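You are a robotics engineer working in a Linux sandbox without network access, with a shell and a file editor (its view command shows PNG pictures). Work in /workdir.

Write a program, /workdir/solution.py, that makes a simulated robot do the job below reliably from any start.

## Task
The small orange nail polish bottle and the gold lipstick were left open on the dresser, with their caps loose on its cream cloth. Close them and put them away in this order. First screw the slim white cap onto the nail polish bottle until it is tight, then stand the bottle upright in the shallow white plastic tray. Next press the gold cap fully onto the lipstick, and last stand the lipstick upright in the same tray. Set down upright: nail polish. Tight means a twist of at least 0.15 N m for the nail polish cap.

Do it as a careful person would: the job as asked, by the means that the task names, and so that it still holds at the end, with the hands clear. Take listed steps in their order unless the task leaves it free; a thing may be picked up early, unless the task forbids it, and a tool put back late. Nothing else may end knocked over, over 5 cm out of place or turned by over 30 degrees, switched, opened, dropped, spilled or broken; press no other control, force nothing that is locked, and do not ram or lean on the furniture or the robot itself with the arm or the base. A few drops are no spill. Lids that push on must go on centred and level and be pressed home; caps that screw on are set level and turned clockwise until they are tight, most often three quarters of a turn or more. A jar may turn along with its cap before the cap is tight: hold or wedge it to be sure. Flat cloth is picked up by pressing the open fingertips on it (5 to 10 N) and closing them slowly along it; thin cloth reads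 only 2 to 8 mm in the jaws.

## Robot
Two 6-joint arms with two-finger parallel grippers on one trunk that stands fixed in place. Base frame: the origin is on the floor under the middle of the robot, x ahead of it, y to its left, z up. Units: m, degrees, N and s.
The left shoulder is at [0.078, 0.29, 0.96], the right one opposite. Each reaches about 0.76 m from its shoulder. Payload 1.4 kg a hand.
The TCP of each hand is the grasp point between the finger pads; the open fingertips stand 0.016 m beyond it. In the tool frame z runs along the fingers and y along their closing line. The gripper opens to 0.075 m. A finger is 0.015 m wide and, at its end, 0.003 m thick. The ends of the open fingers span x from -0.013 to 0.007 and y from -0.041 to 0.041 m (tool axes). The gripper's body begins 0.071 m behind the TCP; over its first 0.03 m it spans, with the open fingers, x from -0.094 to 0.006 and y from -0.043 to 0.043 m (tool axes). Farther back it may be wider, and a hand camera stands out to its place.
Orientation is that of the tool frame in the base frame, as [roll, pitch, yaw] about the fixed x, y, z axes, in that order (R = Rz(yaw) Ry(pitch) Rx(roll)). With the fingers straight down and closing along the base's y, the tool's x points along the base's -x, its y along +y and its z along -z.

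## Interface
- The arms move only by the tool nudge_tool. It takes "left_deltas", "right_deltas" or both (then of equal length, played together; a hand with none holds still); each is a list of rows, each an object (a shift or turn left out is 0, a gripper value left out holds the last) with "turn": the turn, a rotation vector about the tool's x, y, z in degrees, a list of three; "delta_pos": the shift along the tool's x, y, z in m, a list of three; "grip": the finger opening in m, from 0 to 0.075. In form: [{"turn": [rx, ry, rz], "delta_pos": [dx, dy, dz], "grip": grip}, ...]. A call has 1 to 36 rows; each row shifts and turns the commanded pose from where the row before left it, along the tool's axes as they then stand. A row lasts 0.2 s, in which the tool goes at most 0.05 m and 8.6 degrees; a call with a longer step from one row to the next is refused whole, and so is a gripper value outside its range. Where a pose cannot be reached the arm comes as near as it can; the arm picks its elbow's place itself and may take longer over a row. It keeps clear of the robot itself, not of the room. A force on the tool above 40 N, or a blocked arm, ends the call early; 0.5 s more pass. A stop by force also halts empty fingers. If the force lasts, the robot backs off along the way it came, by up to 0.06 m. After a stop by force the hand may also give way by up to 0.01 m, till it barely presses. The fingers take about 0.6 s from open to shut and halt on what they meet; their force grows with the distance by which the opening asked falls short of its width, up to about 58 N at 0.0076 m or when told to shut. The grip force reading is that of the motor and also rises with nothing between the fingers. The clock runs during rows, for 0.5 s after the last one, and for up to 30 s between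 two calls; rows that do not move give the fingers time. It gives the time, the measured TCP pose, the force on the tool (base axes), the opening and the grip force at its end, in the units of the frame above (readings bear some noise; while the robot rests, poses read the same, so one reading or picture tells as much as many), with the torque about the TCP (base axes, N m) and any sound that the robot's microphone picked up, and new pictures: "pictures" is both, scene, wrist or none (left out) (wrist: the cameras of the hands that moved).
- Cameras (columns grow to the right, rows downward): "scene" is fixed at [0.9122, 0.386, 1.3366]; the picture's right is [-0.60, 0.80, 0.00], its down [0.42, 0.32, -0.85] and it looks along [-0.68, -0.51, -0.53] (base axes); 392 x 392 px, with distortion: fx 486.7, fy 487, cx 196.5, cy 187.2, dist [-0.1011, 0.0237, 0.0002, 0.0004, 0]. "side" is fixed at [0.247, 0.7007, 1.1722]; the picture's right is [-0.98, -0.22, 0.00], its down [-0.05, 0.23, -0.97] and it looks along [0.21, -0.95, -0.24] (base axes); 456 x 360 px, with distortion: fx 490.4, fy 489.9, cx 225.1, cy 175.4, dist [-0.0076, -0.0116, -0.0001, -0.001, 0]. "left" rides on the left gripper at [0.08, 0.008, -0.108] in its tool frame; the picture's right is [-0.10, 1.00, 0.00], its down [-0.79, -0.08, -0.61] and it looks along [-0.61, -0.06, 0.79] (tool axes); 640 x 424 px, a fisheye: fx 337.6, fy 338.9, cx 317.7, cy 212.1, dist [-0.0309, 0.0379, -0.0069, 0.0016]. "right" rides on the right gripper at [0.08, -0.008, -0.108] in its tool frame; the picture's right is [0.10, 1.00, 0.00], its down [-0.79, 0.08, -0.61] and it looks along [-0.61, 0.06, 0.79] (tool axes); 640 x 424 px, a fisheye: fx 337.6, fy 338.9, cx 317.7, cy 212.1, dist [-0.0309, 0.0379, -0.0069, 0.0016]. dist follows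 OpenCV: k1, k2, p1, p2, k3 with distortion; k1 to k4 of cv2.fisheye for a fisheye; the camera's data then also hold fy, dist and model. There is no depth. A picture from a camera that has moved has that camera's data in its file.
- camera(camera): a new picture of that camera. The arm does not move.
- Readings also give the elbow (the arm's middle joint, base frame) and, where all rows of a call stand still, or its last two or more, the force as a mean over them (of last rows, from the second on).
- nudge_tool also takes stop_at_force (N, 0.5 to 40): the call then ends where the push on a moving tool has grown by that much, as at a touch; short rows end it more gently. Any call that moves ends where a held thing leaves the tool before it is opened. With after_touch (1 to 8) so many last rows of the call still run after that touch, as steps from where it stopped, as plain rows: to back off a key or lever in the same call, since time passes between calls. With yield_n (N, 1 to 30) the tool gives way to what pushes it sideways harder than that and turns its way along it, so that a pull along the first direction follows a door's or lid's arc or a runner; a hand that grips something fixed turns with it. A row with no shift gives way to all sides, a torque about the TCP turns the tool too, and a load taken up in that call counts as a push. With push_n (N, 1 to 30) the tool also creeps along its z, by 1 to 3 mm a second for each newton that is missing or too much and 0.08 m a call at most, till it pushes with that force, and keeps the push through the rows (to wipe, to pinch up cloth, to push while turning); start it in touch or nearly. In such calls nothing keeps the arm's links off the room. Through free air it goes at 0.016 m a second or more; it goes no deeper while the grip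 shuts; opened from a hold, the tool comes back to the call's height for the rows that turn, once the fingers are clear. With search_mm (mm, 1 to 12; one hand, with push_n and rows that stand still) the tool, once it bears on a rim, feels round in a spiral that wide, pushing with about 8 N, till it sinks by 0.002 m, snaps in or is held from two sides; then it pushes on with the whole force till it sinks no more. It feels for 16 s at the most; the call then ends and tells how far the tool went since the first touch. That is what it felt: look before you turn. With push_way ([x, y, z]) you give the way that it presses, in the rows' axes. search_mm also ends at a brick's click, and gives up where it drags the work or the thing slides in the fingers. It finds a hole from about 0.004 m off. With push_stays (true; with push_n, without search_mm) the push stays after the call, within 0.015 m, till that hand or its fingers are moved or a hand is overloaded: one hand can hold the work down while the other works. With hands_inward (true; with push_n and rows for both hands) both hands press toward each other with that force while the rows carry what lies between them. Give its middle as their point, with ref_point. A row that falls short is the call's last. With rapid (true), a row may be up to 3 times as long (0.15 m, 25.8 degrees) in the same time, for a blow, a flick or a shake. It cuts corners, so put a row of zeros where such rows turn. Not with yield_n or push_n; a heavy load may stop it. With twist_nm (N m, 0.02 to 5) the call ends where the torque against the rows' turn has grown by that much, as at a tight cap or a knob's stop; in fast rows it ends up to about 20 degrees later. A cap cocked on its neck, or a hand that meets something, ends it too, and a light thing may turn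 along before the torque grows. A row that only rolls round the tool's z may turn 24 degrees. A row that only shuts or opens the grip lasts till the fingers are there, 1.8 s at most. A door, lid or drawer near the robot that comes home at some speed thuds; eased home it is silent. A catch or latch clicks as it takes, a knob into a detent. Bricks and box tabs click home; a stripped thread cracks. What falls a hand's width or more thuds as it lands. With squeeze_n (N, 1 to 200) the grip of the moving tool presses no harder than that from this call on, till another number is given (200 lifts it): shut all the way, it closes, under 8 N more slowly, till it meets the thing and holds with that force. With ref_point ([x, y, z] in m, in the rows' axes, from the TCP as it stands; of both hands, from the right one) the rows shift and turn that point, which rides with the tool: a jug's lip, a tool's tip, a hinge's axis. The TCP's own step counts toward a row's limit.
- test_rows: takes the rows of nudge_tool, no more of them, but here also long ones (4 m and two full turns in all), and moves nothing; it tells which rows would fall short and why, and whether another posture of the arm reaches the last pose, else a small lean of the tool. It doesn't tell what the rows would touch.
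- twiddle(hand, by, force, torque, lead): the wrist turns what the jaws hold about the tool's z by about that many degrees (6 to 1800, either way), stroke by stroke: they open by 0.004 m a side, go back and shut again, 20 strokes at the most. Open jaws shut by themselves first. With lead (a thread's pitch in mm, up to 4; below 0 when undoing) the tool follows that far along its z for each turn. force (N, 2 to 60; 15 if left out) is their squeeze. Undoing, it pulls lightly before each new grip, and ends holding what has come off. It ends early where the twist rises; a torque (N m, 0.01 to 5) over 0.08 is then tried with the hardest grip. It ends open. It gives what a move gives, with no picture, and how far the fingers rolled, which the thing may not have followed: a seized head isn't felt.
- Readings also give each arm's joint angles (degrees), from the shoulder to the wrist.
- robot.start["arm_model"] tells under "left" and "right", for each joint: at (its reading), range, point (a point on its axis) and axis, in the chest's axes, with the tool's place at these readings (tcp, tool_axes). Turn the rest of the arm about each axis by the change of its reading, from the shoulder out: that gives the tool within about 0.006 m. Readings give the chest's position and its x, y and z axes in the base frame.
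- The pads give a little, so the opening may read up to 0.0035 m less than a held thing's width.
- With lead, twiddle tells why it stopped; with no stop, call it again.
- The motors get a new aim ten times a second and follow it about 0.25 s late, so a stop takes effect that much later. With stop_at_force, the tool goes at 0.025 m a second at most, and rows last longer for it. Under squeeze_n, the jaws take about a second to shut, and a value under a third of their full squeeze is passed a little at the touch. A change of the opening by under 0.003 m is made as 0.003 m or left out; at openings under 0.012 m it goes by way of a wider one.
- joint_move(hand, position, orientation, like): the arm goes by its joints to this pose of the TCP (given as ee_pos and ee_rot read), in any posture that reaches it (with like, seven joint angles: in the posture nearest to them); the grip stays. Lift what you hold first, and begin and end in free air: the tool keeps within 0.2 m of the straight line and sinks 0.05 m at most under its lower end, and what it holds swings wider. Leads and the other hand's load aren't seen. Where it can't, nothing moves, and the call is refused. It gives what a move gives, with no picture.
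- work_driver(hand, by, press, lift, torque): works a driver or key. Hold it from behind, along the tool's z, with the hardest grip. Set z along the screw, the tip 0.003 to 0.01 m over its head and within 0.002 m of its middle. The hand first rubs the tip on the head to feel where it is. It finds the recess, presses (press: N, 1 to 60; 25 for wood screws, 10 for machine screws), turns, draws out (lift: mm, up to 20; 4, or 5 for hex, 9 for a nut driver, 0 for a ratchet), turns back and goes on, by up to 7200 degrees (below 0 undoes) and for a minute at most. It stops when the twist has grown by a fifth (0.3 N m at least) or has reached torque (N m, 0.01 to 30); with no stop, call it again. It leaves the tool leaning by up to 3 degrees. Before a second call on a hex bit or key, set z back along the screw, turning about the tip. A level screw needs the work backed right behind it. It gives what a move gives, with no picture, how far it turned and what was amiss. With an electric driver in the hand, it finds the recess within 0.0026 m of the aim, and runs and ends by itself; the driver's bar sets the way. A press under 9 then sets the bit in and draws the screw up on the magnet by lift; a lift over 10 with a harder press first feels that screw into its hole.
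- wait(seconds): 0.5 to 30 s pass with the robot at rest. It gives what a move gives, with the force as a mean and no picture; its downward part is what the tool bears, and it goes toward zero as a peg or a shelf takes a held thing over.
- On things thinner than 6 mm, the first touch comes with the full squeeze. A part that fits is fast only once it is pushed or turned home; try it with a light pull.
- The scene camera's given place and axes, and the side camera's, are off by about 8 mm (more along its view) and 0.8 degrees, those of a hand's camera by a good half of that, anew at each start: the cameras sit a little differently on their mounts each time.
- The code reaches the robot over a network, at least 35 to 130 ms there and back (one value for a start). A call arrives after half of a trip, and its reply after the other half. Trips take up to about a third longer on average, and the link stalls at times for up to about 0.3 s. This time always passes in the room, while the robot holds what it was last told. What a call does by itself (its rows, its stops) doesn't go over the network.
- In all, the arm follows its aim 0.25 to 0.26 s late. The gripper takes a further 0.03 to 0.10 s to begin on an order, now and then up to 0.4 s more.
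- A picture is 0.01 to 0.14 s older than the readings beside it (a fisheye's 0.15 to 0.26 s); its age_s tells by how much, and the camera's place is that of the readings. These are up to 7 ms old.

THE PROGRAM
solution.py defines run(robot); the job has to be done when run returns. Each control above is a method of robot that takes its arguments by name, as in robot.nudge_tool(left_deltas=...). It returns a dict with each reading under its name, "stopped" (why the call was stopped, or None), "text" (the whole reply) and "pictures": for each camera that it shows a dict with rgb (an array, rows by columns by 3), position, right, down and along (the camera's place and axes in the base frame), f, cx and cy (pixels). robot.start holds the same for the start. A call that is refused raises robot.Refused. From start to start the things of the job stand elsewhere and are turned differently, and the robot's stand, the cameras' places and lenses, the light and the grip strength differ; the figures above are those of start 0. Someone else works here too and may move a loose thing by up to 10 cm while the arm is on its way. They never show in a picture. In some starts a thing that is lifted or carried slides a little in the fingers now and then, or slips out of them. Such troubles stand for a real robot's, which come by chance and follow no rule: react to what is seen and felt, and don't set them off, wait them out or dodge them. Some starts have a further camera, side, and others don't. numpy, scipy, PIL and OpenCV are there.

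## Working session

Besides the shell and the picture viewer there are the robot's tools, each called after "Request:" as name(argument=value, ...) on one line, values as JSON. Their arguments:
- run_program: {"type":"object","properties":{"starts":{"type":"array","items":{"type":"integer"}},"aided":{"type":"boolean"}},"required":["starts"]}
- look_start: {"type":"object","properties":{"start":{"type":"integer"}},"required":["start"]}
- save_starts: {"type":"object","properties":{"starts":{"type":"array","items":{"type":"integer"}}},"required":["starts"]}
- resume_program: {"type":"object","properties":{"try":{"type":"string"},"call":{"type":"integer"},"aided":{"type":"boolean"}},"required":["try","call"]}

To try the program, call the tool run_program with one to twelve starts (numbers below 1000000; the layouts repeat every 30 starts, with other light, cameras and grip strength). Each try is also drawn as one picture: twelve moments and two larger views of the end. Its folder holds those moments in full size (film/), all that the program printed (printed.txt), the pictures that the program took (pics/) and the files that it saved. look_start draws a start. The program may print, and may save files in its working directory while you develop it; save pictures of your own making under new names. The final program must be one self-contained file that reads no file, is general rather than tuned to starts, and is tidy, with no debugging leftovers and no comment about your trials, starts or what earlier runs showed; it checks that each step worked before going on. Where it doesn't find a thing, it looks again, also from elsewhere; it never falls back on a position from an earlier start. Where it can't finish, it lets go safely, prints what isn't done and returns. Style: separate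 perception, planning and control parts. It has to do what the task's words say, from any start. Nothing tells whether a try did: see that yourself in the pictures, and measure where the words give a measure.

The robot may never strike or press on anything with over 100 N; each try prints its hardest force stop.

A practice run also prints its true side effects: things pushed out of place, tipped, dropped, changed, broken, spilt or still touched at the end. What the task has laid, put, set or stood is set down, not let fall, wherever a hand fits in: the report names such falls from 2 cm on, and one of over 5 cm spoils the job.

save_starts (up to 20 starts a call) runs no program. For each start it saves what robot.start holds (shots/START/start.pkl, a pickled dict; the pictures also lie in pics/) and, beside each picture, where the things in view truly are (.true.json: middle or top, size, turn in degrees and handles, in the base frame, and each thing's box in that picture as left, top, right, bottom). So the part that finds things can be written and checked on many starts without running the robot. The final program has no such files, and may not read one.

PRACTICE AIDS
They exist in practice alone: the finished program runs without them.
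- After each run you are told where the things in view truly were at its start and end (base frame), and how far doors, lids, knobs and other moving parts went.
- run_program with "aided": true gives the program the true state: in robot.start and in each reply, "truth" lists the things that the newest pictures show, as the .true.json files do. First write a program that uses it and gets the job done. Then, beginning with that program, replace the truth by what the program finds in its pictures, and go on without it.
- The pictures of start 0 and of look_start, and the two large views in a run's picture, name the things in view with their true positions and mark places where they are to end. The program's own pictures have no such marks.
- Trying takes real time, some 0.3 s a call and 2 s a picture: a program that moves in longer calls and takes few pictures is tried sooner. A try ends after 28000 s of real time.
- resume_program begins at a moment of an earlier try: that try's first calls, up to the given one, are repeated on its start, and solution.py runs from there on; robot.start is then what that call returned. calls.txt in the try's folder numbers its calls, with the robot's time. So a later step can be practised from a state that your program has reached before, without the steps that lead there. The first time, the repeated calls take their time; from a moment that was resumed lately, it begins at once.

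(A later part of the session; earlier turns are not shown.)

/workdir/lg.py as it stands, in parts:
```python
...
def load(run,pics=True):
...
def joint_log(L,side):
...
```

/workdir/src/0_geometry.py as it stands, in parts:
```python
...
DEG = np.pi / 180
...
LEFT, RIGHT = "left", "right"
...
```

```bash
cd /workdir && cat src/2_tracker.py
```

```text
# =============================================================================
# Perception: where the hands and the things truly are
# =============================================================================

def spread(*millimetres_and_degrees):
    return np.array(millimetres_and_degrees) * ([MM] * 3 + [DEG] * 3)


class Tracker:
    """An iterated Kalman filter over the arms' errors and the things' poses.

    Each arm has offsets of its joints, an offset of its camera's mount and
    some play that changes as it moves. Each thing has a pose on a carrier:
    the dresser top, a hand or another thing. The measurements are edges of
    the things and of the fingers in the hands' pictures.
    """

    JOINT_OFFSETS = np.array([0.4, 2, 2, 2.5, 2, 2.5]) * DEG
    MOUNT = spread(4, 4, 4, 0.3, 0.3, 0.3)
    PLAY = spread(1.5, 1.5, 1.5, 0.25, 0.25, 0.25)
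    STANDING = spread(20, 20, 0.2, 0.1, 0.1, 0.1)
    CREEP = spread(0.1, 0.1, 0.05, 0.02, 0.02, 0)
    HELD_CREEP = spread(0.3, 0.3, 0.3, 0.5, 0.5, 0)
    EDGE_NOISE = 1.2
    SEEN = {"orange": 0.3, "gold": 0.3, "white": 0.08}

    def __init__(self, start, arms):
        self.arms, self.blocks, sigmas = arms, {}, []
        for key, sigma in ([((side, "joints"), self.JOINT_OFFSETS) for side in arms]
                           + [((side, "mount"), self.MOUNT) for side in arms]
                           + [((side, "play"), self.PLAY) for side in arms]
                           + [(TABLE, [0.05])] + [(name, self.STANDING) for name in SOLIDS]):
            self.blocks[key] = slice(len(sigmas), len(sigmas) + len(sigma))
            sigmas += list(sigma)
        self.state, self.covariance = np.zeros(len(sigmas)), np.diag(np.square(sigmas))
        self.state[self.blocks[TABLE]] = 0.8
        self.things, self.joints, self.openings, self.tints, self.mounts = {}, {}, {}, {}, {}
        self.read(start)
        for side in arms:
            self.mounts[side] = inverse(read_pose(start, side)) @ View(start["pictures"][side]).read_pose

    def read(self, reply):
        """Take over the arms' readings; the play changes as the arms move."""
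        for side, arm in self.arms.items():
            rough = np.array(reply[side + "_joint angles"])[Arm.JOINTS] * DEG
            q = arm.solve(read_pose(reply, side), rough)[0]
            travel = np.abs(q - self.joints.get(side, q)).max()
            keep = np.exp(-travel / (40 * DEG) - 0.02 * (travel > 0.1 * DEG))
            block = self.blocks[side, "play"]
            self.state[block] *= keep
            self.covariance[block] *= keep
            self.covariance[:, block] *= keep
            self.loosen((side, "play"), self.PLAY * np.sqrt(1 - keep ** 2))
            self.joints[side], self.openings[side] = q, reply[side + "_width"]

    def loosen(self, key, sigma):
        block = self.blocks[key]
        self.covariance[block, block] += np.diag(np.square(sigma))

    def put(self, name, carrier, where, sigma):
        """Note that a thing is at about this pose and rides on that carrier."""
        block = self.blocks[name]
        self.things[name] = carrier, inverse(self.poses()[carrier]) @ where
        self.state[block] = self.covariance[block] = self.covariance[:, block] = 0
        self.loosen(name, sigma)

    def hand_over(self, name, carrier, sigma):
        """Note that a thing now rides on another carrier, and may have moved by about sigma."""
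        block, slopes, where = self.blocks[name], self.slopes(), self[name]
        twists = (slopes[name] - slopes[carrier]).T
        change = np.eye(len(self.state))
        change[block] = np.c_[(twists[:, :3] + np.cross(twists[:, 3:], where[:3, 3])) @ where[:3, :3],
                              twists[:, 3:] @ where[:3, :3]].T
        self.covariance = change @ self.covariance @ change.T
        self.things[name], self.state[block] = (carrier, inverse(self[carrier]) @ where), 0
        self.loosen(name, sigma)

    def seat(self, name, carrier, height, sigma):
        """Note that a thing has come to rest upright on a carrier, at this height on it."""
        self.hand_over(name, carrier, sigma)
        self.things[name] = carrier, pose([*self.things[name][1][:2, 3], height])
        known = np.arange(len(self.state))[self.blocks[name]][2:]
        self.covariance[known] = self.covariance[:, known] = 0
        self.covariance[known, known] = np.square(self.STANDING[2:])

    def pinch(self, name, side):
        """Note that a hand has shut on a thing, whose axis is thus midway between the pads."""
        self.hand_over(name, side, spread(0.5, 0.5, 0.3, 1.5, 1.5, 0.1))
        block, seat = self.blocks[name], self.things[name][1]
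        closing = seat[1, :3]
        self.covariance[block, block] += np.kron(np.diag([(5 * MM) ** 2, 0]), np.outer(closing, closing))
        points = np.outer([0.25, 0.75], UP * SOLIDS[name].height)
        rows = np.zeros((2, len(self.state)))
        rows[:, block] = np.c_[[closing, closing], np.cross(points, closing)]
        gain = self.covariance @ rows.T @ np.linalg.inv(rows @ self.covariance @ rows.T + np.eye(2) * (0.3 * MM) ** 2)
        self.state -= gain @ place(seat, points)[:, 1]
        self.covariance -= gain @ rows @ self.covariance

    def forget(self, name):
        for rider in [n for n, (carrier, _) in self.things.items() if carrier == name]:
            self.forget(rider)
        self.things.pop(name, None)

    def poses(self, state=None):
        """The true poses of the dresser top, the tools, their cameras and the known things."""
        state = self.state if state is None else state
        out = {TABLE: pose(UP * state[self.blocks[TABLE]])}
        for side, arm in self.arms.items():
            joints, mount, play = (state[self.blocks[side, part]] for part in ("joints", "mount", "play"))
            out[side] = arm.forward(self.joints[side] + joints) @ offset(play)
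            out[side, "camera"] = out[side] @ self.mounts[side] @ offset(mount)
        for name in sorted(self.things, key=lambda n: self.things[n][0] in SOLIDS):
            carrier, seat = self.things[name]
            out[name] = out[carrier] @ seat @ offset(state[self.blocks[name]])
        return out

    def __getitem__(self, key):
        return self.poses()[key]

    @property
    def table_height(self):
        return self.state[self.blocks[TABLE]][0]

    def joints_for(self, side, goal, near, margin=0.0):
        """The joint readings at which the tool is truly at goal, and by how much they miss it."""
        offsets = self.state[self.blocks[side, "joints"]]
        goal = goal @ inverse(offset(self.state[self.blocks[side, "play"]]))
        arm = self.arms[side]
        q, miss = arm.solve(goal, near + offsets, margin)
        return q - offsets, miss

    def slopes(self):
        """For each pose, its twist about the base's origin per unit of each state variable."""
        backs = {key: inverse(p) for key, p in self.poses().items()}
        slopes = {key: np.zeros((6, len(self.state))) for key in backs}
        for i, nudge in enumerate(np.eye(len(self.state)) * 1e-6):
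            for key, p in self.poses(self.state + nudge).items():
                m = p @ backs[key]
                slopes[key][:, i] = np.r_[m[:3, 3], m[2, 1], m[0, 2], m[1, 0]] / 1e-6
        return slopes

    def view(self, side, picture):
        view = View(picture, self.tints.get(side))
        self.aim(side, view)
        return view

    def aim(self, side, view):
        """Give a view the best known pose of its camera; return all poses."""
        poses = self.poses()
        view.pose = poses[side, "camera"]
        view.fingers = finger_mask(view, poses[side], self.openings[side])
        return poses

    def fit(self, side, view, measure, reaches, guess=None):
        """Update the filter; measure(poses, reach) lists (key, outline, distances, weights)."""
        prior, slopes = self.state.copy(), self.slopes()
        scale = np.sqrt(np.diag(self.covariance))
        information = np.linalg.inv(self.covariance / np.outer(scale, scale))
        self.state = prior.copy() if guess is None else guess.copy()
        for reach in reaches:
            total, pull = information.copy(), information @ ((prior - self.state) / scale)
            for key, outline, distances, weights in measure(self.aim(side, view), reach):
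                rows = outline.rows() @ (slopes[key] - slopes[side, "camera"]) * scale
                weights = weights / self.EDGE_NOISE ** 2
                total += rows.T @ (rows * weights[:, None])
                pull += rows.T @ (distances * weights)
            self.state += np.linalg.solve(total, pull) * scale
        self.covariance = np.linalg.inv(total) * np.outer(scale, scale)
        self.aim(side, view)

    def fit_fingers(self, side, view, first=False):
        """Learn from the fingers' edges how the camera sits on the hand."""
        def measure(poses, reach):
            outline = finger_outline(view, poses[side], self.openings[side])
            distances, clear = outline.edges(reach, 1.0, 20)
            return [(side, outline, distances, clear / (1 + (4 * distances / reach) ** 2))]

        if first:
            shift = finger_shift(view, self[side], self.openings[side])
            self.state[self.blocks[side, "mount"]][:3] += shift @ self.mounts[side][:3, :3]
        self.fit(side, view, measure, (4, 3, 2, 2) if first else (2, 2))

    def outline(self, view, name, poses, step=1.2 * MM):
        others = [(other, poses[other]) for other in self.things if other != name]
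        return solid_outline(view, name, poses[name], others, step)

    def spot(self, side, view, names):
        """Find the things' outlines one by one, each near where the ones before let it be expected.

        Returns the state that this suggests and how well each thing matched (None: hidden).
        """
        prior, covariance, slopes, matches = self.state.copy(), self.covariance, self.slopes(), {}
        for name in [n for n in SOLIDS if n in names]:
            outline, share = self.outline(view, name, self.aim(side, view), 2 * MM)
            matches[name] = None
            if share > 0.3:
                across = outline.across
                rows = outline.rows() @ (slopes[name] - slopes[side, "camera"])
                rows = np.linalg.solve(across.T @ across + 0.1 * np.eye(2), across.T @ rows)
                doubt = rows @ covariance @ rows.T + np.eye(2)
                shift, matches[name] = best_shift(outline, name, doubt + np.eye(2))
                if matches[name] > self.SEEN[SOLIDS[name].paint]:
                    gain = covariance @ rows.T @ np.linalg.inv(doubt)
                    self.state, covariance = self.state + gain @ shift, covariance - gain @ rows @ covariance
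        guess, self.state = self.state, prior
        return guess, matches

    def fit_things(self, side, view, names):
        """Follow the named things in a view; return how well each was seen (None: hidden)."""
        def measure(poses, reach):
            for name in seen:
                outline = self.outline(view, name, poses)[0]
                if len(outline.points):
                    distances, clear = outline.edges(reach, 0.4, 6)
                    painted = ramp(outline.beside(paint_image(view, name), -3), 0.05, 0.3)
                    yield name, outline, distances, clear * painted / (1 + (4 * distances / reach) ** 2)

        for name in names:
            self.loosen(name, self.HELD_CREEP if self.things[name][0] in self.arms else self.CREEP)
        guess, matches = self.spot(side, view, names)
        seen = [n for n, match in matches.items() if match and match > self.SEEN[SOLIDS[n].paint]]
        if seen:
            self.fit(side, view, measure, (4, 3, 2, 2), guess)
        return matches


def read_pose(reply, side):
    axes = Rotation.from_euler("xyz", reply[side + "_ee_rot"], degrees=True).as_matrix()
    return pose(reply[side + "_ee_pos"], axes)
```

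```bash
cd /workdir && cat src/5_control.py && cat dev.py && cat ecommon.py && cat e5.py && cat build.py
```

```text
# =============================================================================
# Control: moving soft, sticky joints to true poses
# =============================================================================

class Friction:
    """Learns how far each joint trails its command: a sag, plus a slack against the way it goes."""

    def __init__(self):
        self.lag = np.c_[np.zeros(6), [0.2, 0.8, 0.5, 0.35, 0.3, 0.2]] * DEG
        self.doubt = np.tile(np.diag([0.2, 0.12]) ** 2, (6, 1, 1)) * DEG ** 2

    def lead(self, way):
        return self.lag[:, 0] + self.lag[:, 1] * way

    def learn(self, way, shortfall, travel):
        self.doubt[:, 0, 0] += (0.04 * DEG) ** 2 + (0.01 * travel) ** 2
        self.doubt[:, 1, 1] += (0.02 * DEG) ** 2
        noise = np.array([0.06, 0.12, 0.2, 0.2, 0.08, 0.06]) * DEG
        for j in np.flatnonzero(way):
            row = np.array([1, way[j]])
            gain = self.doubt[j] @ row / (row @ self.doubt[j] @ row + noise[j] ** 2)
            self.lag[j] += gain * np.clip(shortfall[j], -3 * noise[j], 3 * noise[j])
            self.doubt[j] -= np.outer(gain, row @ self.doubt[j])


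class Hand:
    """One arm. Its joints stick, so the command leads each one by what its friction takes."""

    OPEN = 0.075

    def __init__(self, robot, tracker, side):
        self.robot, self.tracker, self.side, self.arm = robot, tracker, side, tracker.arms[side]
        self.aim, self.friction = read_pose(robot.start, side), Friction()
        self.reply, self.first_look = robot.start, True

    @property
    def pose(self):
        return self.tracker[self.side]

    @property
    def joints(self):
        return self.tracker.joints[self.side]

    @property
    def opening(self):
        return self.tracker.openings[self.side]

    def call(self, control, **arguments):
        self.reply = getattr(self.robot, control)(**arguments)
        self.tracker.read(self.reply)
        return self.reply

    def send(self, aims, grip=None, **options):
        """Command the tool along these poses (as the robot reads them), one row each."""
        rows = []
        for aim in aims:
            for step in line(self.aim, aim, 45 * MM, 8 * DEG):
                change = inverse(self.aim) @ step
                shift, turn = np.round(change[:3, 3], 4), np.round(rotation_vector(change[:3, :3]) / DEG, 1)
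                rows.append({"delta_pos": shift.tolist(), "turn": turn.tolist()})
                self.aim = self.aim @ offset(np.r_[shift, turn * DEG])
        if grip is not None:
            rows[0]["grip"] = float(grip)
        for first in range(0, len(rows), 36):
            if self.call("nudge_tool", **{self.side + "_deltas": rows[first:first + 36]}, **options)["stopped"]:
                break
        return self.reply["stopped"]

    def follow(self, path, learn=True, **options):
        """Take the joints along a list of readings."""
        path, way, aims = np.array([self.joints] + list(path)), np.zeros(6), []
        for k in range(len(path) - 1):
            ahead = path[min(k + 3, len(path) - 1)] - path[k]
            way = np.where(np.abs(ahead) > 0.03 * DEG, np.sign(ahead), way)
            aims += [q + self.friction.lead(way) for q in path[k + (k > 0):k + 2]]
        stopped = self.send([self.arm.forward(q) for q in aims + aims[-1:]], **options)
        if learn and not stopped:
            self.friction.learn(way, path[-1] - self.joints, np.abs(path[-1] - path[0]).max())
        return stopped

    def joint_path(self, poses):
        path = [self.joints]
        for goal in poses:
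            q, miss = self.tracker.joints_for(self.side, goal, path[-1])
            if miss > 1 * MM:
                raise Trouble(f"the {self.side} hand cannot reach {np.round(goal[:3, 3], 3)}")
            path.append(q)
        return path[1:]

    def slide(self, goal, step=10 * MM, **options):
        """Move the tool straight to a true pose."""
        return self.follow(self.joint_path(line(self.pose, goal, step, step / (4 * MM) * DEG)), **options)

    def settle(self, goal, step=10 * MM, within=0.7 * MM, tries=3):
        """Move straight to a true pose and work off what is left."""
        for _ in range(tries):
            self.slide(goal, step)
            left = difference(self.pose, goal)
            if np.linalg.norm(left[:3]) < within and np.linalg.norm(left[3:]) < within / (1 * MM) * DEG:
                break

    def sink(self, goal, fall, lift_first=True):
        """Go down evenly by fall, ending at goal. The same stroke repeats within some tenths of a millimetre."""
        heights = np.linspace(fall, 0, int(fall / MM) + 1)
        path = self.joint_path([shifted(goal, UP * h) for h in heights])
        run = (path[-1] - path[0]) / fall
        way = np.where(np.abs(run) > 0.02 * DEG / MM, np.sign(run), 0)
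        aims = [path[0] + self.friction.lead(-way)] * (2 * lift_first)
        aims += [q + self.friction.lead(way) for q in path + path[-1:]]
        return self.send([self.arm.forward(q) for q in aims])

    def swing(self, q, speed=5 * DEG):
        """Move the joints evenly to a posture, starting and ending gently."""
        count = int(np.abs(q - self.joints).max() / speed * 1.3) + 2
        shares = 0.5 - 0.5 * np.cos(np.pi * np.arange(1, count + 1) / count)
        return self.follow(self.joints + shares[:, None] * (q - self.joints))

    def grip(self, opening, squeeze=200):
        self.send([self.aim], grip=opening, squeeze_n=squeeze)
        return self.opening

    def look(self):
        """Take a picture with this hand's camera."""
        view = self.tracker.view(self.side, self.robot.camera(camera=self.side)["pictures"][self.side])
        self.tracker.tints.setdefault(self.side, view.tint)
        self.tracker.fit_fingers(self.side, view, self.first_look)
        self.first_look = False
        return view



# ---------------------------------------------------------------- dev harness
import pickle, os, time, traceback, copy
np.set_printoptions(precision=2, suppress=True, linewidth=200)
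TN = {BOTTLE: 'nail polish', WHITE_CAP: 'nail polish cap', LIPSTICK: 'lipstick', GOLD_CAP: 'lipstick cap'}
class Logged:
    def __init__(s, robot):
        s.r = robot; s.start = robot.start; s.Refused = robot.Refused; s.log = []; s.truth = {}; s.n = 0; s.note(None, {}, robot.start)
    def note(s, name, kw, o):
        for t in o.get('truth') or []: s.truth[t['name'] + ('_top' if 'top' in t else '')] = dict(t, n=s.n)
        e = dict(o); e['pictures'] = {k: {a: b for a, b in p.items() if a != 'rgb'} for k, p in (o.get('pictures') or {}).items()}
        s.log.append((s.n, name, kw, e))
    def __getattr__(s, name):
        if name.startswith('__') or name == 'r': raise AttributeError(name)
        f = getattr(s.r, name)
        def g(**kw):
            s.n += 1; o = f(**kw); s.note(name, kw, o); return o
        return g
    def __getstate__(s): return {k: v for k, v in s.__dict__.items() if k not in ('r', 'Refused', 'start')}
    def __setstate__(s, d): s.__dict__.update(d)
    def save(s): pickle.dump(s.log, open('log.pkl', 'wb'))
    def T(s, n): return np.array(s.truth[TN.get(n, n)]['centre'])
def _flat(o, depth=0):
    if type(o).__name__ in ('Tracker', 'Hand', 'Arm', 'Logged', 'Job', 'Eyes', 'Planner', 'Tray'): return o
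class _P(pickle.Pickler):
    def persistent_id(s, o):
        if isinstance(o, type) and globals().get(o.__name__) is o and o.__module__ == __name__: return o.__name__
class _U(pickle.Unpickler):
    def persistent_load(s, n): return globals()[n]
def checkpoint(R, obj, tag):
    _P(open(f'ck_{tag}.pkl', 'wb'), 2).dump((R, obj)); print(f'== checkpoint {tag} call {R.n}')
def restore(robot, path):
    R, obj = _U(open(path, 'rb')).load(); R.r = robot; R.Refused = robot.Refused; R.start = robot.start; return R, obj
def tell(h, tag='', goal=None):
    o = h.reply; s = h.side
    e = '' if goal is None else 'err %s %s' % (difference(goal, h.pose)[:3] * 1e3, difference(goal, h.pose)[3:] / DEG)
    print(f"[{h.robot.n}] {s[0]} {tag} t{o['t']} p{np.round(h.pose[:3,3]*1e3,1)} {e} F{o[s+'_ft_force']} T{o[s+'_torque']} w{o[s+'_width']} g{o[s+'_grip_force']} {o['stopped'] or ''}")
def things(R, T, m=None):
    P = T.poses(); out = []
    for n in T.things:
        t = R.truth.get(TN[n]); c = place(P[n], UP * SOLIDS[n].height / 2)
        if m is not None and n not in m: continue
        out.append('%s %s%s tilt %.1f' % (n.split()[-1][:3] + n[0], '' if m is None else ('(-)' if m[n] is None else '(%.2f)' % m[n]), np.round(c * 1e3, 1), np.degrees(np.arccos(min(1, P[n][2, 2])))) + ('' if t is None or t['n'] != R.n else ' d%s/%s' % (np.round((c - t['centre']) * 1e3, 1), t['tilt'])))
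    print(f'   [{R.n}]', '; '.join(out))

def frame(R):
    t=R.truth['pod tray']; w,g=R.T(WHITE_CAP),R.T(GOLD_CAP); n=unit((w-g)*[1,1,0]); 
    return w,n,np.cross(n,UP)
def goto(h,goal):
    q,miss=h.tracker.joints_for(h.side,goal,h.joints)
    assert miss<2e-3,(miss,goal)
    h.swing(q); tell(h,'goto',goal)
def see(R,h,names=None):
    T=h.tracker; v=h.look(); m=T.fit_things(h.side,v,names or list(T.things)); things(R,T,m); return m
def radial(h,p): return azimuth_of(p-h.arm.base)
def setup(robot):
    R=Logged(robot); T=Tracker(R.start,{h:Arm(R.start,h) for h in(LEFT,RIGHT)})
    L,Rt=Hand(R,T,LEFT),Hand(R,T,RIGHT)
    import json,glob
    for f in glob.glob('/workdir/shots/%d/pics/*.true.json'%(int(os.getcwd().split('start')[-1]))):
        for t in json.load(open(f))['things']: R.truth.setdefault(t['name']+('_top' if 'top' in t else ''),dict(t,n=-1))
    w,n,x=frame(R); az=azimuth_of(-n)
    D=lambda a,b,z: np.r_[(w+(a-0.34)*x+(b-0.175)*n)[:2],z]
    goto(L,pose(D(0.25,0.3,0.98),hand_axes(az+15*DEG,30*DEG)))
    v=L.look()
    for nm in (BOTTLE,LIPSTICK,GOLD_CAP,WHITE_CAP):
        c=R.T(nm); g=np.stack(np.meshgrid(np.arange(-45,46,3),np.arange(-45,46,3),[0]),-1).reshape(-1,3)*MM
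        f=search(v,nm,np.r_[c[:2],T.table_height+SOLIDS[nm].height/2]+g,[UP]); print(nm,[round(a,2) for a,b in f])
        T.put(nm,TABLE,f[0][1],T.STANDING); T.fit_things(LEFT,v,[nm])
    things(R,T)
    goto(L,pose(D(0.29,0.3,0.90),hand_axes(az+15*DEG,50*DEG))); see(R,L)
    goto(L,pose(D(0.2,0.27,0.92),hand_axes(az+30*DEG,35*DEG))); see(R,L)
    goto(L,pose(D(0.33,0.27,0.92),hand_axes(az+15*DEG,40*DEG))); see(R,L)
    goto(Rt,pose(D(0.06,0.17,0.97),hand_axes(az+80*DEG,40*DEG))); see(R,Rt)
    goto(Rt,pose(D(0.07,0.17,0.92),hand_axes(az+85*DEG,50*DEG))); see(R,Rt)
    return R,T,L,Rt,(w,n,x,az)
def pick(R,T,h,name,height,az,pitch,squeeze,opening=0.04):
    G=lambda back: pose(place(T[name],UP*height),hand_axes(az,pitch))@pose((0,0,-back))
    h.grip(opening)
    h.settle(shifted(G(0.03),UP*0.03),20*MM,2*MM); tell(h,'pre'); see(R,h)
    h.settle(G(0.025),10*MM); tell(h,'pre2',G(0.025)); see(R,h)
    h.settle(G(0),5*MM); tell(h,'at',G(0)); see(R,h)
    h.settle(G(0),5*MM); tell(h,'at',G(0)); see(R,h)
    h.grip(0,squeeze); tell(h,'closed')
    T.put(name,h.side,T[name],spread(1.5,1.5,1,2,2,0.1)); see(R,h,[name])

def run(robot):
    try: experiment(robot)
    except Exception: traceback.print_exc(file=__import__('sys').stdout)
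    R.save()
def over(T,L,cap,base,z,az2):
    b=T[base]; c=T[cap]; hand=L.pose
    hand=turned(hand,turn_between(c[:3,2],b[:3,2]),c[:3,3]); hand=turned(hand,UP*(az2-azimuth_of(hand[:3,2])),c[:3,3])
    return shifted(hand,place(b,UP*z)-c[:3,3])
def set_on(R,T,L,Rt,cap,base,H,depth,az2):
    two=[base,cap]; A=rotation(UP*az2); trim=np.zeros(3)
    def rel(): return T[cap][:3,3]-place(T[base],UP*H)
    def look():
        return [None if x is None else round(float(x),2) for h in(L,Rt) for x in T.fit_things(h.side,h.look(),two).values()]
    for k,d in enumerate((0,0,-0.7,0.7,0,-1.3,1.3,0,-0.7,0.7)):
        want=A@[d*MM,0,0.0025]
        for i in range(6):
            g=shifted(over(T,L,cap,base,H,az2),want+trim); L.sink(g,0.012); m=look()
            miss=rel()-want; trim-=miss*(0.9 if k+i==0 else 0.6); print('  rehearse',A.T@miss*1e3,m)
            if np.linalg.norm(miss[:2])<0.45*MM and abs(miss[2])<1.5*MM: break
        fall=rel()[2]+depth; L.sink(shifted(g,-UP*fall),fall,False); r1=A.T@rel()*1e3
        T.loosen(base,spread(1,1,0.1,1,1,0)); m=look(); print(f'[{R.n}] try',k,d,'after',r1,'seen',A.T@rel()*1e3,m,R.truth[TN[base]]['tilt'],R.truth[TN[cap]]['centre'],R.truth[TN[cap]]['tilt'])
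        if rel()[2]<-0.002: return True
        T.seat(base,TABLE,0,spread(.5,.5,0,0,0,0))
def experiment(robot):
    global R
    R,(T,L,Rt,fr)=restore(robot,'/workdir/runs/012_start0/ck_capped.pkl'); two=[BOTTLE,WHITE_CAP]; ar=fr[3]+88*DEG
    Rt.slide(shifted(Rt.pose,-heading(ar)*0.03+UP*0.03))
    az3=fr[3]-20*DEG
    G=lambda back,up=0: pose(place(T[BOTTLE],UP*(0.014+up))-heading(az3)*(back+0.007),hand_axes(az3,85*DEG))
    L.slide(G(0.05,0.03),15*MM); see(R,Rt)
    L.settle(G(0.035,0.002),within=1.5*MM)
    L.settle(G(0),within=1.2*MM); tell(L,'level',G(0))
    L.grip(0,50); tell(L,'closed'); T.pinch(BOTTLE,LEFT); see(R,Rt,two)
    L.slide(shifted(L.pose,UP*0.055)); tell(L,'up')
    P=np.array([0.37,-0.11,0.865]); ra=radial(Rt,P)
    goto(Rt,pose(P+[-0.04,-0.04,0.13],hand_axes(ra,20*DEG)))
    L.settle(pose(P,hand_axes(-62*DEG,85*DEG)),12*MM,1.5*MM); tell(L,'air'); see(R,Rt,two)
    def C(up,roll=0):
        c=T[BOTTLE]; ax=rotation(turn_between(UP,c[:3,2]))@hand_axes(ra-roll*DEG,0)
        return pose(place(T[WHITE_CAP],UP*(0.029+up)),ax)
    Rt.grip(0.027)
    Rt.settle(C(0.028),within=1.5*MM); tell(Rt,'above',C(0.028)); see(R,Rt,two)
    Rt.settle(C(0.0),5*MM,within=1*MM); tell(Rt,'at',C(0)); see(R,Rt,two)
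    checkpoint(R,(T,L,Rt,fr),'ready')
    def tr(tag):
        R.camera(camera=RIGHT); b,c=R.truth['nail polish'],R.truth['nail polish cap']; o=Rt.reply
        print(f"[{R.n}] {tag} rel yaw {(b['yaw']-c['yaw'])%360} b {b['yaw']} tilt {b['tilt']} dz {c['centre'][2]-b['centre'][2]:.3f} RT {o['right_torque']} RF {o['right_ft_force']} LT {o['left_torque']} w {o['right_width']} g {o['right_grip_force']} lag {difference(read_pose(o,RIGHT),Rt.aim)[5]/DEG:.1f}",[l for l in o['text'].split('\n') if not l.startswith(('left','right','chest','t:'))])
    for i in range(6):
        Rt.settle(C(0),5*MM,within=1*MM); Rt.grip(0,25); tr('closed')
        start=Rt.pose
        for k in range(1,4):
            Rt.follow(Rt.joint_path([start@offset([0,0,0,0,0,a*DEG]) for a in np.linspace(30*k-24,30*k,5)]),learn=False); tr(f'turn {30*k}')
        Rt.grip(0.027); 
        Rt.follow(Rt.joint_path([C(0,a) for a in np.linspace(84,0,15)])); tell(Rt,'back',C(0)); T.loosen(WHITE_CAP,spread(0,0,1,0,0,0)); T.loosen(BOTTLE,spread(1,1,1,2,2,0)); see(R,Rt,two)
        checkpoint(R,(T,L,Rt,fr),f's{i}')
import sys,glob
src=''.join(open(f).read() for f in sorted(glob.glob('src/[0-9]_*.py')))
for extra in sys.argv[1:]: src+=open(extra).read()
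open('solution.py','w').write(src.rstrip()+'\n')
compile(src,'solution.py','exec')
print(len(src.splitlines()),'lines')
```

```bash
cd /workdir && cat lg.py sh.py show.py mont.py lay.py a5.py a6.py e3.py; ls shots/0 shots/0/pics runs/013_start0 runs/012_start0; cat shots/0/pics/000_scene.true.json | head -c 3500
```

```text
import pickle,glob,sys,cv2,os
exec(''.join(open(f).read() for f in sorted(glob.glob('/workdir/src/[0-9]_*.py'))))
np.set_printoptions(precision=2,suppress=True,linewidth=220)
TN={BOTTLE:'nail polish',WHITE_CAP:'nail polish cap',LIPSTICK:'lipstick',GOLD_CAP:'lipstick cap'}
def load(run,pics=True):
    run=glob.glob(f'/workdir/runs/{run}*')[0]
    L=pickle.load(open(run+'/log.pkl','rb'))
    if pics:
        import json
        files=sorted(glob.glob(run+'/pics/*.png'))
        meta={f:json.load(open(f[:-4]+'.json')) for f in files}
        used=set()
        for n,name,kw,o in L:
            for c,p in o['pictures'].items():
                for f in files:
                    if f not in used and f.endswith(c+'.png') and np.allclose(meta[f]['position'],p['position'],atol=1e-5):
                        used.add(f); p['file']=f; p['rgb']=cv2.imread(f)[...,::-1].copy(); break
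    return L
def joint_log(L,side):
    st=L[0][3]; arm=Arm(st,side); aim=read_pose(st,side); out=[]
    rq=lambda o: arm.solve(read_pose(o,side),np.array(o[side+'_joint angles'])[Arm.JOINTS]*DEG)[0]
    q=rq(st); qa=q
    for n,name,kw,o in L[1:]:
        if name=='nudge_tool' and side+'_deltas' in kw:
            qs=[qa]
            for r in kw[side+'_deltas']:
                aim=aim@offset(np.r_[r.get('delta_pos',[0,0,0]),np.array(r.get('turn',[0,0,0]))*DEG]); qs.append(arm.solve(aim,qs[-1])[0])
            q2=rq(o); F=np.r_[o[side+'_ft_force'],o[side+'_torque']]
            out.append(dict(n=n,q0=q,q=q2,aims=np.array(qs),tau=arm.jacobian(q2).T@F,F=F,t=o['t'],p=read_pose(o,side),aim=aim)); q=q2; qa=qs[-1]
    return out
def overlay(T,side,view,names=None,crop=None,scale=3,size=110,fingers=True):
    P=T.aim(side,view); im=np.clip(view.rgb,0,255).astype(np.uint8)
    names=names or list(T.things)
    c=np.mean([view.project(place(P[n],UP*SOLIDS[n].height/2)) for n in names],0) if crop is None else np.array(crop)
    x0,y0=(c-size/2).astype(int)
    M=np.array([[scale,0,-x0*scale],[0,scale,-y0*scale]],float)
    im=cv2.warpAffine(im,M,(size*scale,size*scale),flags=cv2.INTER_CUBIC)
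    O=[(T.outline(view,n,P)[0],(0,255,0)) for n in T.things]
    if fingers: O.append((finger_outline(view,P[side],T.openings[side]),(0,255,255)))
    for o,col in O:
        for p in o.pixels: cv2.circle(im,tuple(np.round((p-[x0,y0])*scale).astype(int).tolist()),0,col,-1)
    return np.ascontiguousarray(im[::-1,::-1])
# usage: sh.py run cols scale crop calls...
from lg import *
from mont import mont
L=load(sys.argv[1]); cols=int(sys.argv[2]); sc=float(sys.argv[3]); crop=sys.argv[4]; ims=[]
by={l[0]:l for l in L}
for n in sys.argv[5:]:
    for c,p in by[int(n)][3]['pictures'].items():
        im=p['rgb']
        if c in('left','right'):
            im=im[::-1,::-1]
            if crop!='-': x0,y0,x1,y1=map(int,crop.split(',')); im=im[y0:y1,x0:x1]
        im=cv2.resize(np.ascontiguousarray(im),None,fx=sc,fy=sc,interpolation=cv2.INTER_CUBIC if sc>=1 else cv2.INTER_AREA)
        cv2.putText(im,f'{n} {c}',(3,14),0,0.5,(255,255,0),1); ims.append(im)
mont(ims,cols,'pics/a.png')
import sys,cv2,numpy as np
from mont import mont
# usage: show.py out cols scale crop(x0,y0,x1,y1 | -) files...
out,cols,scale,crop=sys.argv[1:5]
ims=[]
for f in sys.argv[5:]:
    im=cv2.imread(f)[...,::-1]
    if 'left' in f or 'right' in f: im=im[::-1,::-1]
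    if crop!='-':
        x0,y0,x1,y1=map(int,crop.split(',')); im=im[y0:y1,x0:x1]
    im=cv2.resize(np.ascontiguousarray(im),None,fx=float(scale),fy=float(scale),interpolation=cv2.INTER_CUBIC if float(scale)>=1 else cv2.INTER_AREA)
    cv2.putText(im,f.split('/')[-1][:-4],(3,14),0,0.5,(255,255,0),1)
    ims.append(im)
mont(ims,int(cols),out)
import pickle,numpy as np,cv2,sys
def mont(ims,cols,path,scale=1):
    h=max(i.shape[0] for i in ims); w=max(i.shape[1] for i in ims)
    rows=(len(ims)+cols-1)//cols
    M=np.zeros((rows*h,cols*w,3),np.uint8)
    for k,i in enumerate(ims):
        M[k//cols*h:k//cols*h+i.shape[0],k%cols*w:k%cols*w+i.shape[1]]=i
    if scale!=1: M=cv2.resize(M,None,fx=scale,fy=scale,interpolation=cv2.INTER_AREA if scale<1 else cv2.INTER_CUBIC)
    cv2.imwrite(path,M[...,::-1])
if __name__=='__main__':
  for cam in ['scene','side','left','right']:
    ims=[]
    for s in range(0,20):
        st=pickle.load(open(f'shots/{s}/start.pkl','rb'))
        im=np.ascontiguousarray(st['pictures'][cam]['rgb']).copy()
        cv2.putText(im,str(s),(5,25),0,0.9,(255,255,0),2)
        ims.append(im)
    mont(ims,5 if cam in('scene','side') else 4,f'pics/m_{cam}.png',1 if cam=='scene' else 0.8)
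import json,glob,pickle,numpy as np
def truth(s):
    d={}
    for f in glob.glob(f'shots/{s}/pics/*.true.json'):
        for t in json.load(open(f))['things']:
            n=t['name']+('_top' if 'top' in t else '')
            d[n]=t
    return d
if __name__=='__main__':
  for s in range(40):
    d=truth(s); st=pickle.load(open(f'shots/{s}/start.pkl','rb'))
    print(s,list(st['pictures']),st['left_ee_pos'],st['right_ee_pos'],st['chest position'])
    for n,t in d.items():
        if 'moves' in t: continue
        print('    ',n,t.get('centre',t.get('top')),t.get('size'),t.get('yaw'),t.get('tilt'),t.get('foot_top_z'))
def full(s):
    d=dict(truth(s%30+30)) if s%30<10 else {}
    d.update(truth(s%30))
    m=d.get('music box'); 
    yaw=next((d[k]['yaw']+90 for k in('nail polish cap','lipstick cap','silk flower basket') if k in d),None)
    if yaw is None: yaw=m['yaw']+160
    x=np.array([np.cos(np.radians(yaw)),np.sin(np.radians(yaw)),0]); y=np.cross([0,0,1],x)
    o=np.array(m['centre'])*[1,1,0]
    d.setdefault('nail polish cap',dict(centre=o+0.34*x+0.175*y+[0,0,.818])); d.setdefault('lipstick cap',dict(centre=o+0.34*x+0.075*y+[0,0,.824]))
    return d,o,x,y
from lg import *
from mont import mont
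L=load('006'); st=L[0][3]
T=Tracker(st,{h:Arm(st,h) for h in(LEFT,RIGHT)}); done=set(); ims=[]
tr={t['name']:t for l in L[:4] for t in l[3].get('truth',[])}
for n,name,kw,o in L[1:20]:
    if name!='camera': T.read(o); continue
    (h,p),=o['pictures'].items(); v=T.view(h,p); T.tints.setdefault(h,v.tint); T.fit_fingers(h,v,h not in done); done.add(h)
    if not T.things:
        for nm in SOLIDS: T.put(nm,TABLE,pose(np.r_[tr[TN[nm]]['centre'][:2],0.8]+[.01,0,0]),T.STANDING)
    m=T.fit_things(h,v,list(T.things)); P=T.poses()
    print(n,h,np.array([x or 0 for x in m.values()]),np.concatenate([(P[n][:2,3]-tr[TN[n]]['centre'][:2])*1e3 for n in T.things]),round(T.table_height,4),round(np.sqrt(T.covariance[T.blocks[TABLE],T.blocks[TABLE]][0,0])*1e3,1))
    print('     J',T.state[T.blocks[h,'joints']]/DEG,'mount',T.state[T.blocks[h,'mount']]/spread(1,1,1,1,1,1),'play',T.state[T.blocks[h,'play']]/spread(1,1,1,1,1,1))
    if n in(8,10,12): ims.append(overlay(T,h,v,scale=2,size=300))
mont(ims,3,'pics/a.png')
from lg import *
from lay import full
st=pickle.load(open('shots/0/start.pkl','rb')); A={h:Arm(st,h) for h in(LEFT,RIGHT)}
def marg(h,g):
    a=A[h]; q0=a.home.copy(); q0[0]=-azimuth_of(g[:3,3]-a.base)
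    if g[2,2]>-0.7: q0[1:4]=np.array([10,110,-60])*DEG
    q0[5]=0
    q,m=a.solve(g,q0)
    return (np.minimum(q-a.limits[:,0],a.limits[:,1]-q).min()/DEG if m<1e-3 else -99),q/DEG
print('bottle level grasp margins, by azimuth offset from dresser normal (pitch 90 | 85 | 80)')
for s in range(0,30,2):
    t=full(s)[0]; b=np.array(t['nail polish']['centre']); w=np.array(t['nail polish cap']['centre']); g=np.array(t['lipstick cap']['centre']); n=unit((w-g)*[1,1,0]); az=azimuth_of(-n)
    edge=0.065-(b-w)@n; b[2]=0.815
    print(s,'edge %.3f r %.3f rad-az %3.0f'%(edge,np.linalg.norm((b-A[LEFT].base)[:2]),(azimuth_of(b-A[LEFT].base)-az)/DEG),' | '.join(' '.join('%3.0f'%marg(LEFT,pose(b,hand_axes(az+d*DEG,p*DEG)))[0] for d in(-30,-15,0,15)) for p in(90,85,80)))
print('air')
for z in(0.86,0.92,0.98):
  for x,y in((0.3,-0.05),(0.35,-0.05),(0.35,0.0),(0.4,0),(0.4,-0.05),(0.35,-0.12),(0.4,-0.12),(0.42,0.02),(0.3,0.05)):
    p=np.array([x,y,z]); ra=azimuth_of(p-A[LEFT].base)
    print(p,'R %3.0f'%marg(RIGHT,pose(p+UP*0.046,hand_axes(azimuth_of(p-A[RIGHT].base),0)))[0],'R+5cm %3.0f'%marg(RIGHT,pose(p+UP*0.096,hand_axes(azimuth_of(p-A[RIGHT].base),0)))[0],'L',' '.join('%3.0f'%marg(LEFT,pose(p,hand_axes(ra+d*DEG,90*DEG)))[0] for d in(-45,-30,-15,0,15,30,45)),'rad %.0f'%(ra/DEG))
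def experiment(robot):
    global R
    R,(T,L,Rt,fr)=restore(robot,'/workdir/runs/009_start0/ck_over.pkl'); two=[BOTTLE,WHITE_CAP]
    az2=radial(L,T[BOTTLE][:3,3]); H=SOLIDS[BOTTLE].height
    b=T[BOTTLE][:3,3]; ar=fr[3]+88*DEG
    Rt.settle(pose(b-heading(ar)*0.09+UP*0.08,hand_axes(ar,48*DEG)),within=3*MM); see(R,Rt,two)
    assert set_on(R,T,L,Rt,WHITE_CAP,BOTTLE,H,0.0045,az2)
    L.grip(0.06); tell(L,'open'); T.seat(BOTTLE,TABLE,0,spread(1,1,0,0,0,0)); T.put(WHITE_CAP,BOTTLE,T[BOTTLE]@pose((0,0,0.0394)),spread(.1,.1,1,.3,.3,.1)); see(R,L,two)
    L.slide(shifted(L.pose,-heading(az2)*0.045)); see(R,L); see(R,Rt)
    checkpoint(R,(T,L,Rt,fr),'capped')
    Rt.slide(shifted(Rt.pose,-heading(ar)*0.03+UP*0.03))
    az3=fr[3]-20*DEG
    G=lambda back,up=0: pose(place(T[BOTTLE],UP*(0.014+up))-heading(az3)*back,hand_axes(az3,85*DEG))
    L.slide(G(0.05,0.03),15*MM); tell(L,'level',G(0.05,0.03)); see(R,Rt)
    L.settle(G(0.035,0.002),within=1.5*MM); tell(L,'level',G(0.035))
    L.settle(G(0),within=1.2*MM); tell(L,'level',G(0))
    L.grip(0,40); tell(L,'closed'); T.pinch(BOTTLE,LEFT); see(R,Rt,two)
    checkpoint(R,(T,L,Rt,fr),'held')
    L.slide(shifted(L.pose,UP*0.055)); tell(L,'up')
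    P=np.array([0.37,-0.11,0.865]); ra=radial(Rt,P)
    goto(Rt,pose(P+[-0.04,-0.04,0.13],hand_axes(ra,20*DEG)))
    L.settle(pose(P,hand_axes(-62*DEG,85*DEG)),12*MM,1.5*MM); tell(L,'air'); see(R,Rt,two)
    def C(up):
        c=T[BOTTLE]; ax=rotation(turn_between(UP,c[:3,2]))@hand_axes(ra,0)
        return pose(place(T[WHITE_CAP],UP*(0.029+up)),ax)
    Rt.grip(0.04)
    Rt.settle(C(0.028),within=1.5*MM); tell(Rt,'above',C(0.028)); see(R,Rt,two); see(R,L,two)
    Rt.settle(C(0.0),5*MM,within=0.8*MM); tell(Rt,'at',C(0)); see(R,Rt,two); see(R,L,two)
    Rt.settle(C(0.0),5*MM,within=0.8*MM); tell(Rt,'at',C(0)); see(R,Rt,two); see(R,L,two)
    checkpoint(R,(T,L,Rt,fr),'ready')
    for i in range(4):
        o=Rt.call('twiddle',hand=RIGHT,by=180,force=20,torque=0.22,lead=1.5); print([l for l in o['text'].split('\n') if not l.startswith(('left','right','chest'))]); tell(Rt,'twiddled'); see(R,Rt,two); print([(R.truth[k]['centre'],R.truth[k]['yaw'],R.truth[k]['tilt']) for k in('nail polish','nail polish cap')])
runs/012_start0:
calls.txt
ck_capped.pkl
ck_held.pkl
ck_ready.pkl
film.png
log.pkl
printed.txt
solution.py

runs/013_start0:
calls.txt
ck_ready.pkl
ck_s0.pkl
ck_s1.pkl
ck_s2.pkl
ck_s3.pkl
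ck_s4.pkl
ck_s5.pkl
film.png
log.pkl
printed.txt
solution.py

shots/0:
pics
start.pkl

shots/0/pics:
000_left.json
000_left.png
000_left.true.json
000_right.json
000_right.png
000_right.true.json
000_scene.json
000_scene.png
000_scene.true.json
000_side.json
000_side.png
000_side.true.json
{"time_s": 0.0, "things": [{"name": "nail polish", "centre": [0.498, 0.042, 0.824], "size": [0.031, 0.029, 0.044], "yaw": 34.0, "tilt": 0, "foot_top_z": [0.802, 0.846], "box": [161, 279, 182, 310]}, {"name": "pod tray", "top": [0.376, -0.111, 0.806], "size": [0.164, 0.104], "yaw": -146.0}, {"name": "lipstick", "centre": [0.57, -0.04, 0.835], "size": [0.019, 0.019, 0.066], "yaw": -131.0, "tilt": 0, "foot_top_z": [0.802, 0.868], "box": [90, 275, 106, 312]}, {"name": "pod tray", "centre": [0.376, -0.111, 0.819], "size": [0.17, 0.11, 0.035], "yaw": -146.0, "tilt": 0, "foot_top_z": [0.802, 0.837], "box": [109, 190, 181, 259]}, {"name": "music box winding key", "centre": [0.403, -0.202, 0.842], "handles": [[0.402, -0.201, 0.842]], "moves": "turns", "axis": [0.89, -0.45, 0.0], "pivot": [0.419, -0.21, 0.842], "now": -0.0, "shut_open": [0.0, 360.0], "box": [92, 197, 108, 208]}, {"name": "music box swan", "centre": [0.474, -0.236, 0.915], "moves": "turns", "axis": [0.0, 0.0, 1.0], "pivot": [0.476, -0.238, 0.872], "now": 0.1, "shut_open": [0.0, 360.0], "box": [21, 143, 85, 218]}, {"name": "music box", "centre": [0.476, -0.238, 0.835], "size": [0.124, 0.124, 0.066], "yaw": -117.0, "tilt": 0, "foot_top_z": [0.802, 0.868], "box": [20, 191, 94, 252]}, {"name": "nail polish cap", "centre": [0.604, 0.122, 0.818], "size": [0.016, 0.016, 0.034], "yaw": -47.0, "tilt": 0, "foot_top_z": [0.802, 0.835], "box": [163, 357, 175, 382]}, {"name": "lipstick cap", "centre": [0.672, 0.049, 0.824], "size": [0.02, 0.02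, 0.046], "yaw": -47.0, "tilt": 0, "foot_top_z": [0.802, 0.847], "box": [78, 355, 99, 390]}, {"name": "silk flower basket", "centre": [0.598, -0.247, 0.961], "size": [0.287, 0.382, 0.32], "yaw": -47.0, "tilt": 0, "foot_top_z": [0.802, 1.121], "box": [-11, 106, 79, 300]}]}
```

View /workdir/start0/pics/000_scene.png

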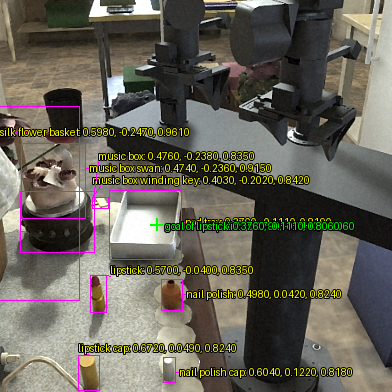

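View /workdir/start0/pics/000_left.png

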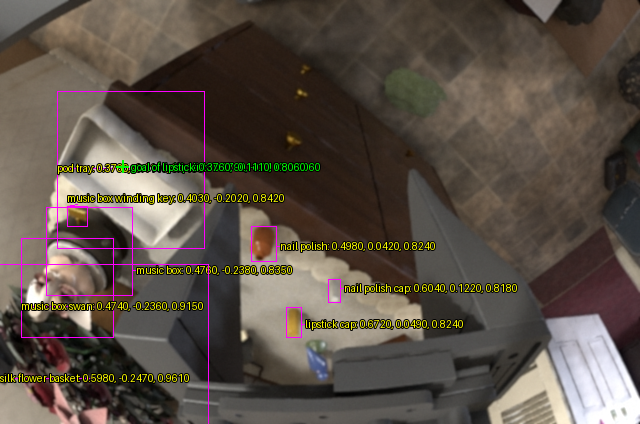

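```bash
cd /workdir && cat > a7.py <<'EOF'
from lg import *
for run in ('006_start0','007_start0','008_start0','008_start1','009_start0','011_start0','011_start3','013_start0'):
    try: L=load(run,False)
    except Exception as e: print(run,e); continue
    for side in (LEFT,RIGHT):
        J=joint_log(L,side)
        if len(J)<8: continue
        d=np.array([j['aims'][-1]-j['q'] for j in J]); t=np.array([j['tau'] for j in J])
        out=[]
        for k in range(6):
            ok=np.abs(d).max(1)<4*DEG
            A=np.c_[d[ok,k],np.ones(ok.sum())]; c=np.linalg.lstsq(A,t[ok,k],rcond=None)[0]
            out.append('%6.1f %5.2f (%.2f/%.2f)'%(c[0],c[1],np.std(A@c-t[ok,k]),np.std(t[ok,k])))
        print(run,side[0],len(J),' | '.join(out))
EOF
python3 a7.py; tail -5 runs/013_start0/calls.txt | cut -c1-200; grep checkpoint runs/01[23]_start0/printed.txt
```

```text
006_start0 l 35  -68.3 -0.05 (0.35/0.41) |   -5.2  0.11 (0.53/0.53) |  -91.8  0.09 (0.58/1.04) |   39.3  0.34 (0.65/0.72) |    1.2 -0.00 (0.12/0.12) |   -6.6  0.01 (0.04/0.05)
007_start0 l 79   -0.6  0.10 (0.23/0.23) |  -77.5  0.06 (0.34/0.88) |  -44.0 -0.28 (0.66/0.89) |   17.0 -0.02 (0.32/0.38) |   -0.9 -0.02 (0.09/0.09) |   -0.3  0.02 (0.03/0.03)
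008_start0 l 233  -22.3  0.01 (0.28/0.28) |  -32.9  0.11 (0.64/0.76) |  -90.3  0.08 (0.67/1.07) |   25.9  0.16 (0.59/0.63) |    2.3 -0.00 (0.09/0.09) |   -5.6  0.01 (0.04/0.04)
008_start1 l 236  -42.3 -0.00 (0.27/0.28) |  -34.6  0.10 (0.63/0.75) |  -91.6  0.10 (0.64/1.06) |   29.4  0.09 (0.57/0.62) |    3.4 -0.00 (0.09/0.09) |   -6.8  0.00 (0.04/0.05)
009_start0 l 37  -53.6  0.09 (0.26/0.32) |  -48.8  0.13 (0.60/0.88) |  -68.4  0.15 (0.68/0.90) |   23.3  0.27 (0.56/0.59) |    7.1 -0.06 (0.18/0.19) |   -6.5  0.01 (0.07/0.07)
009_start0 r 13  -35.0  0.03 (0.22/0.25) |  -22.6  0.07 (0.34/0.40) |  -61.2 -0.26 (0.56/0.71) |   11.7 -0.07 (0.60/0.60) |    3.2 -0.04 (0.11/0.11) |   -6.0  0.01 (0.03/0.04)
011_start0 l 122   14.1  0.01 (0.25/0.25) |  -71.4 -0.02 (0.33/0.71) |  -61.3 -0.03 (0.55/0.71) |   15.0  0.05 (0.29/0.31) |   -2.2 -0.00 (0.09/0.09) |   -2.3  0.01 (0.03/0.03)
011_start3 l 122  -13.5 -0.00 (0.21/0.22) |  -74.9  0.11 (0.32/0.73) |  -66.0 -0.21 (0.47/0.68) |   18.7 -0.04 (0.24/0.28) |   -1.3 -0.00 (0.08/0.08) |   -3.8  0.01 (0.03/0.04)
013_start0 l 40  -46.2  0.12 (0.28/0.32) |  -49.3  0.09 (0.59/0.80) |  -69.6  0.06 (0.63/0.87) |   23.8  0.28 (0.52/0.57) |    1.0 -0.05 (0.15/0.15) |   -5.5  0.01 (0.05/0.05)
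013_start0 r 61  -18.5 -0.04 (0.24/0.26) |    4.9  0.06 (0.37/0.38) |  -73.3 -0.25 (0.72/0.96) |   14.5 -0.21 (0.73/0.74) |   -1.2  0.02 (0.11/0.12) |   -0.7  0.02 (0.07/0.07)
164 221.8 s nudge_tool
165 221.9 s camera
166 222.9 s nudge_tool
167 227.0 s nudge_tool
168 227.1 s camera
runs/012_start0/printed.txt:== checkpoint capped call 65
runs/012_start0/printed.txt:== checkpoint held call 75
runs/012_start0/printed.txt:== checkpoint ready call 97
runs/013_start0/printed.txt:== checkpoint ready call 88
runs/013_start0/printed.txt:== checkpoint s0 call 102
runs/013_start0/printed.txt:== checkpoint s1 call 116
runs/013_start0/printed.txt:== checkpoint s2 call 128
runs/013_start0/printed.txt:== checkpoint s3 call 140
runs/013_start0/printed.txt:== checkpoint s4 call 154
runs/013_start0/printed.txt:== checkpoint s5 call 168
```

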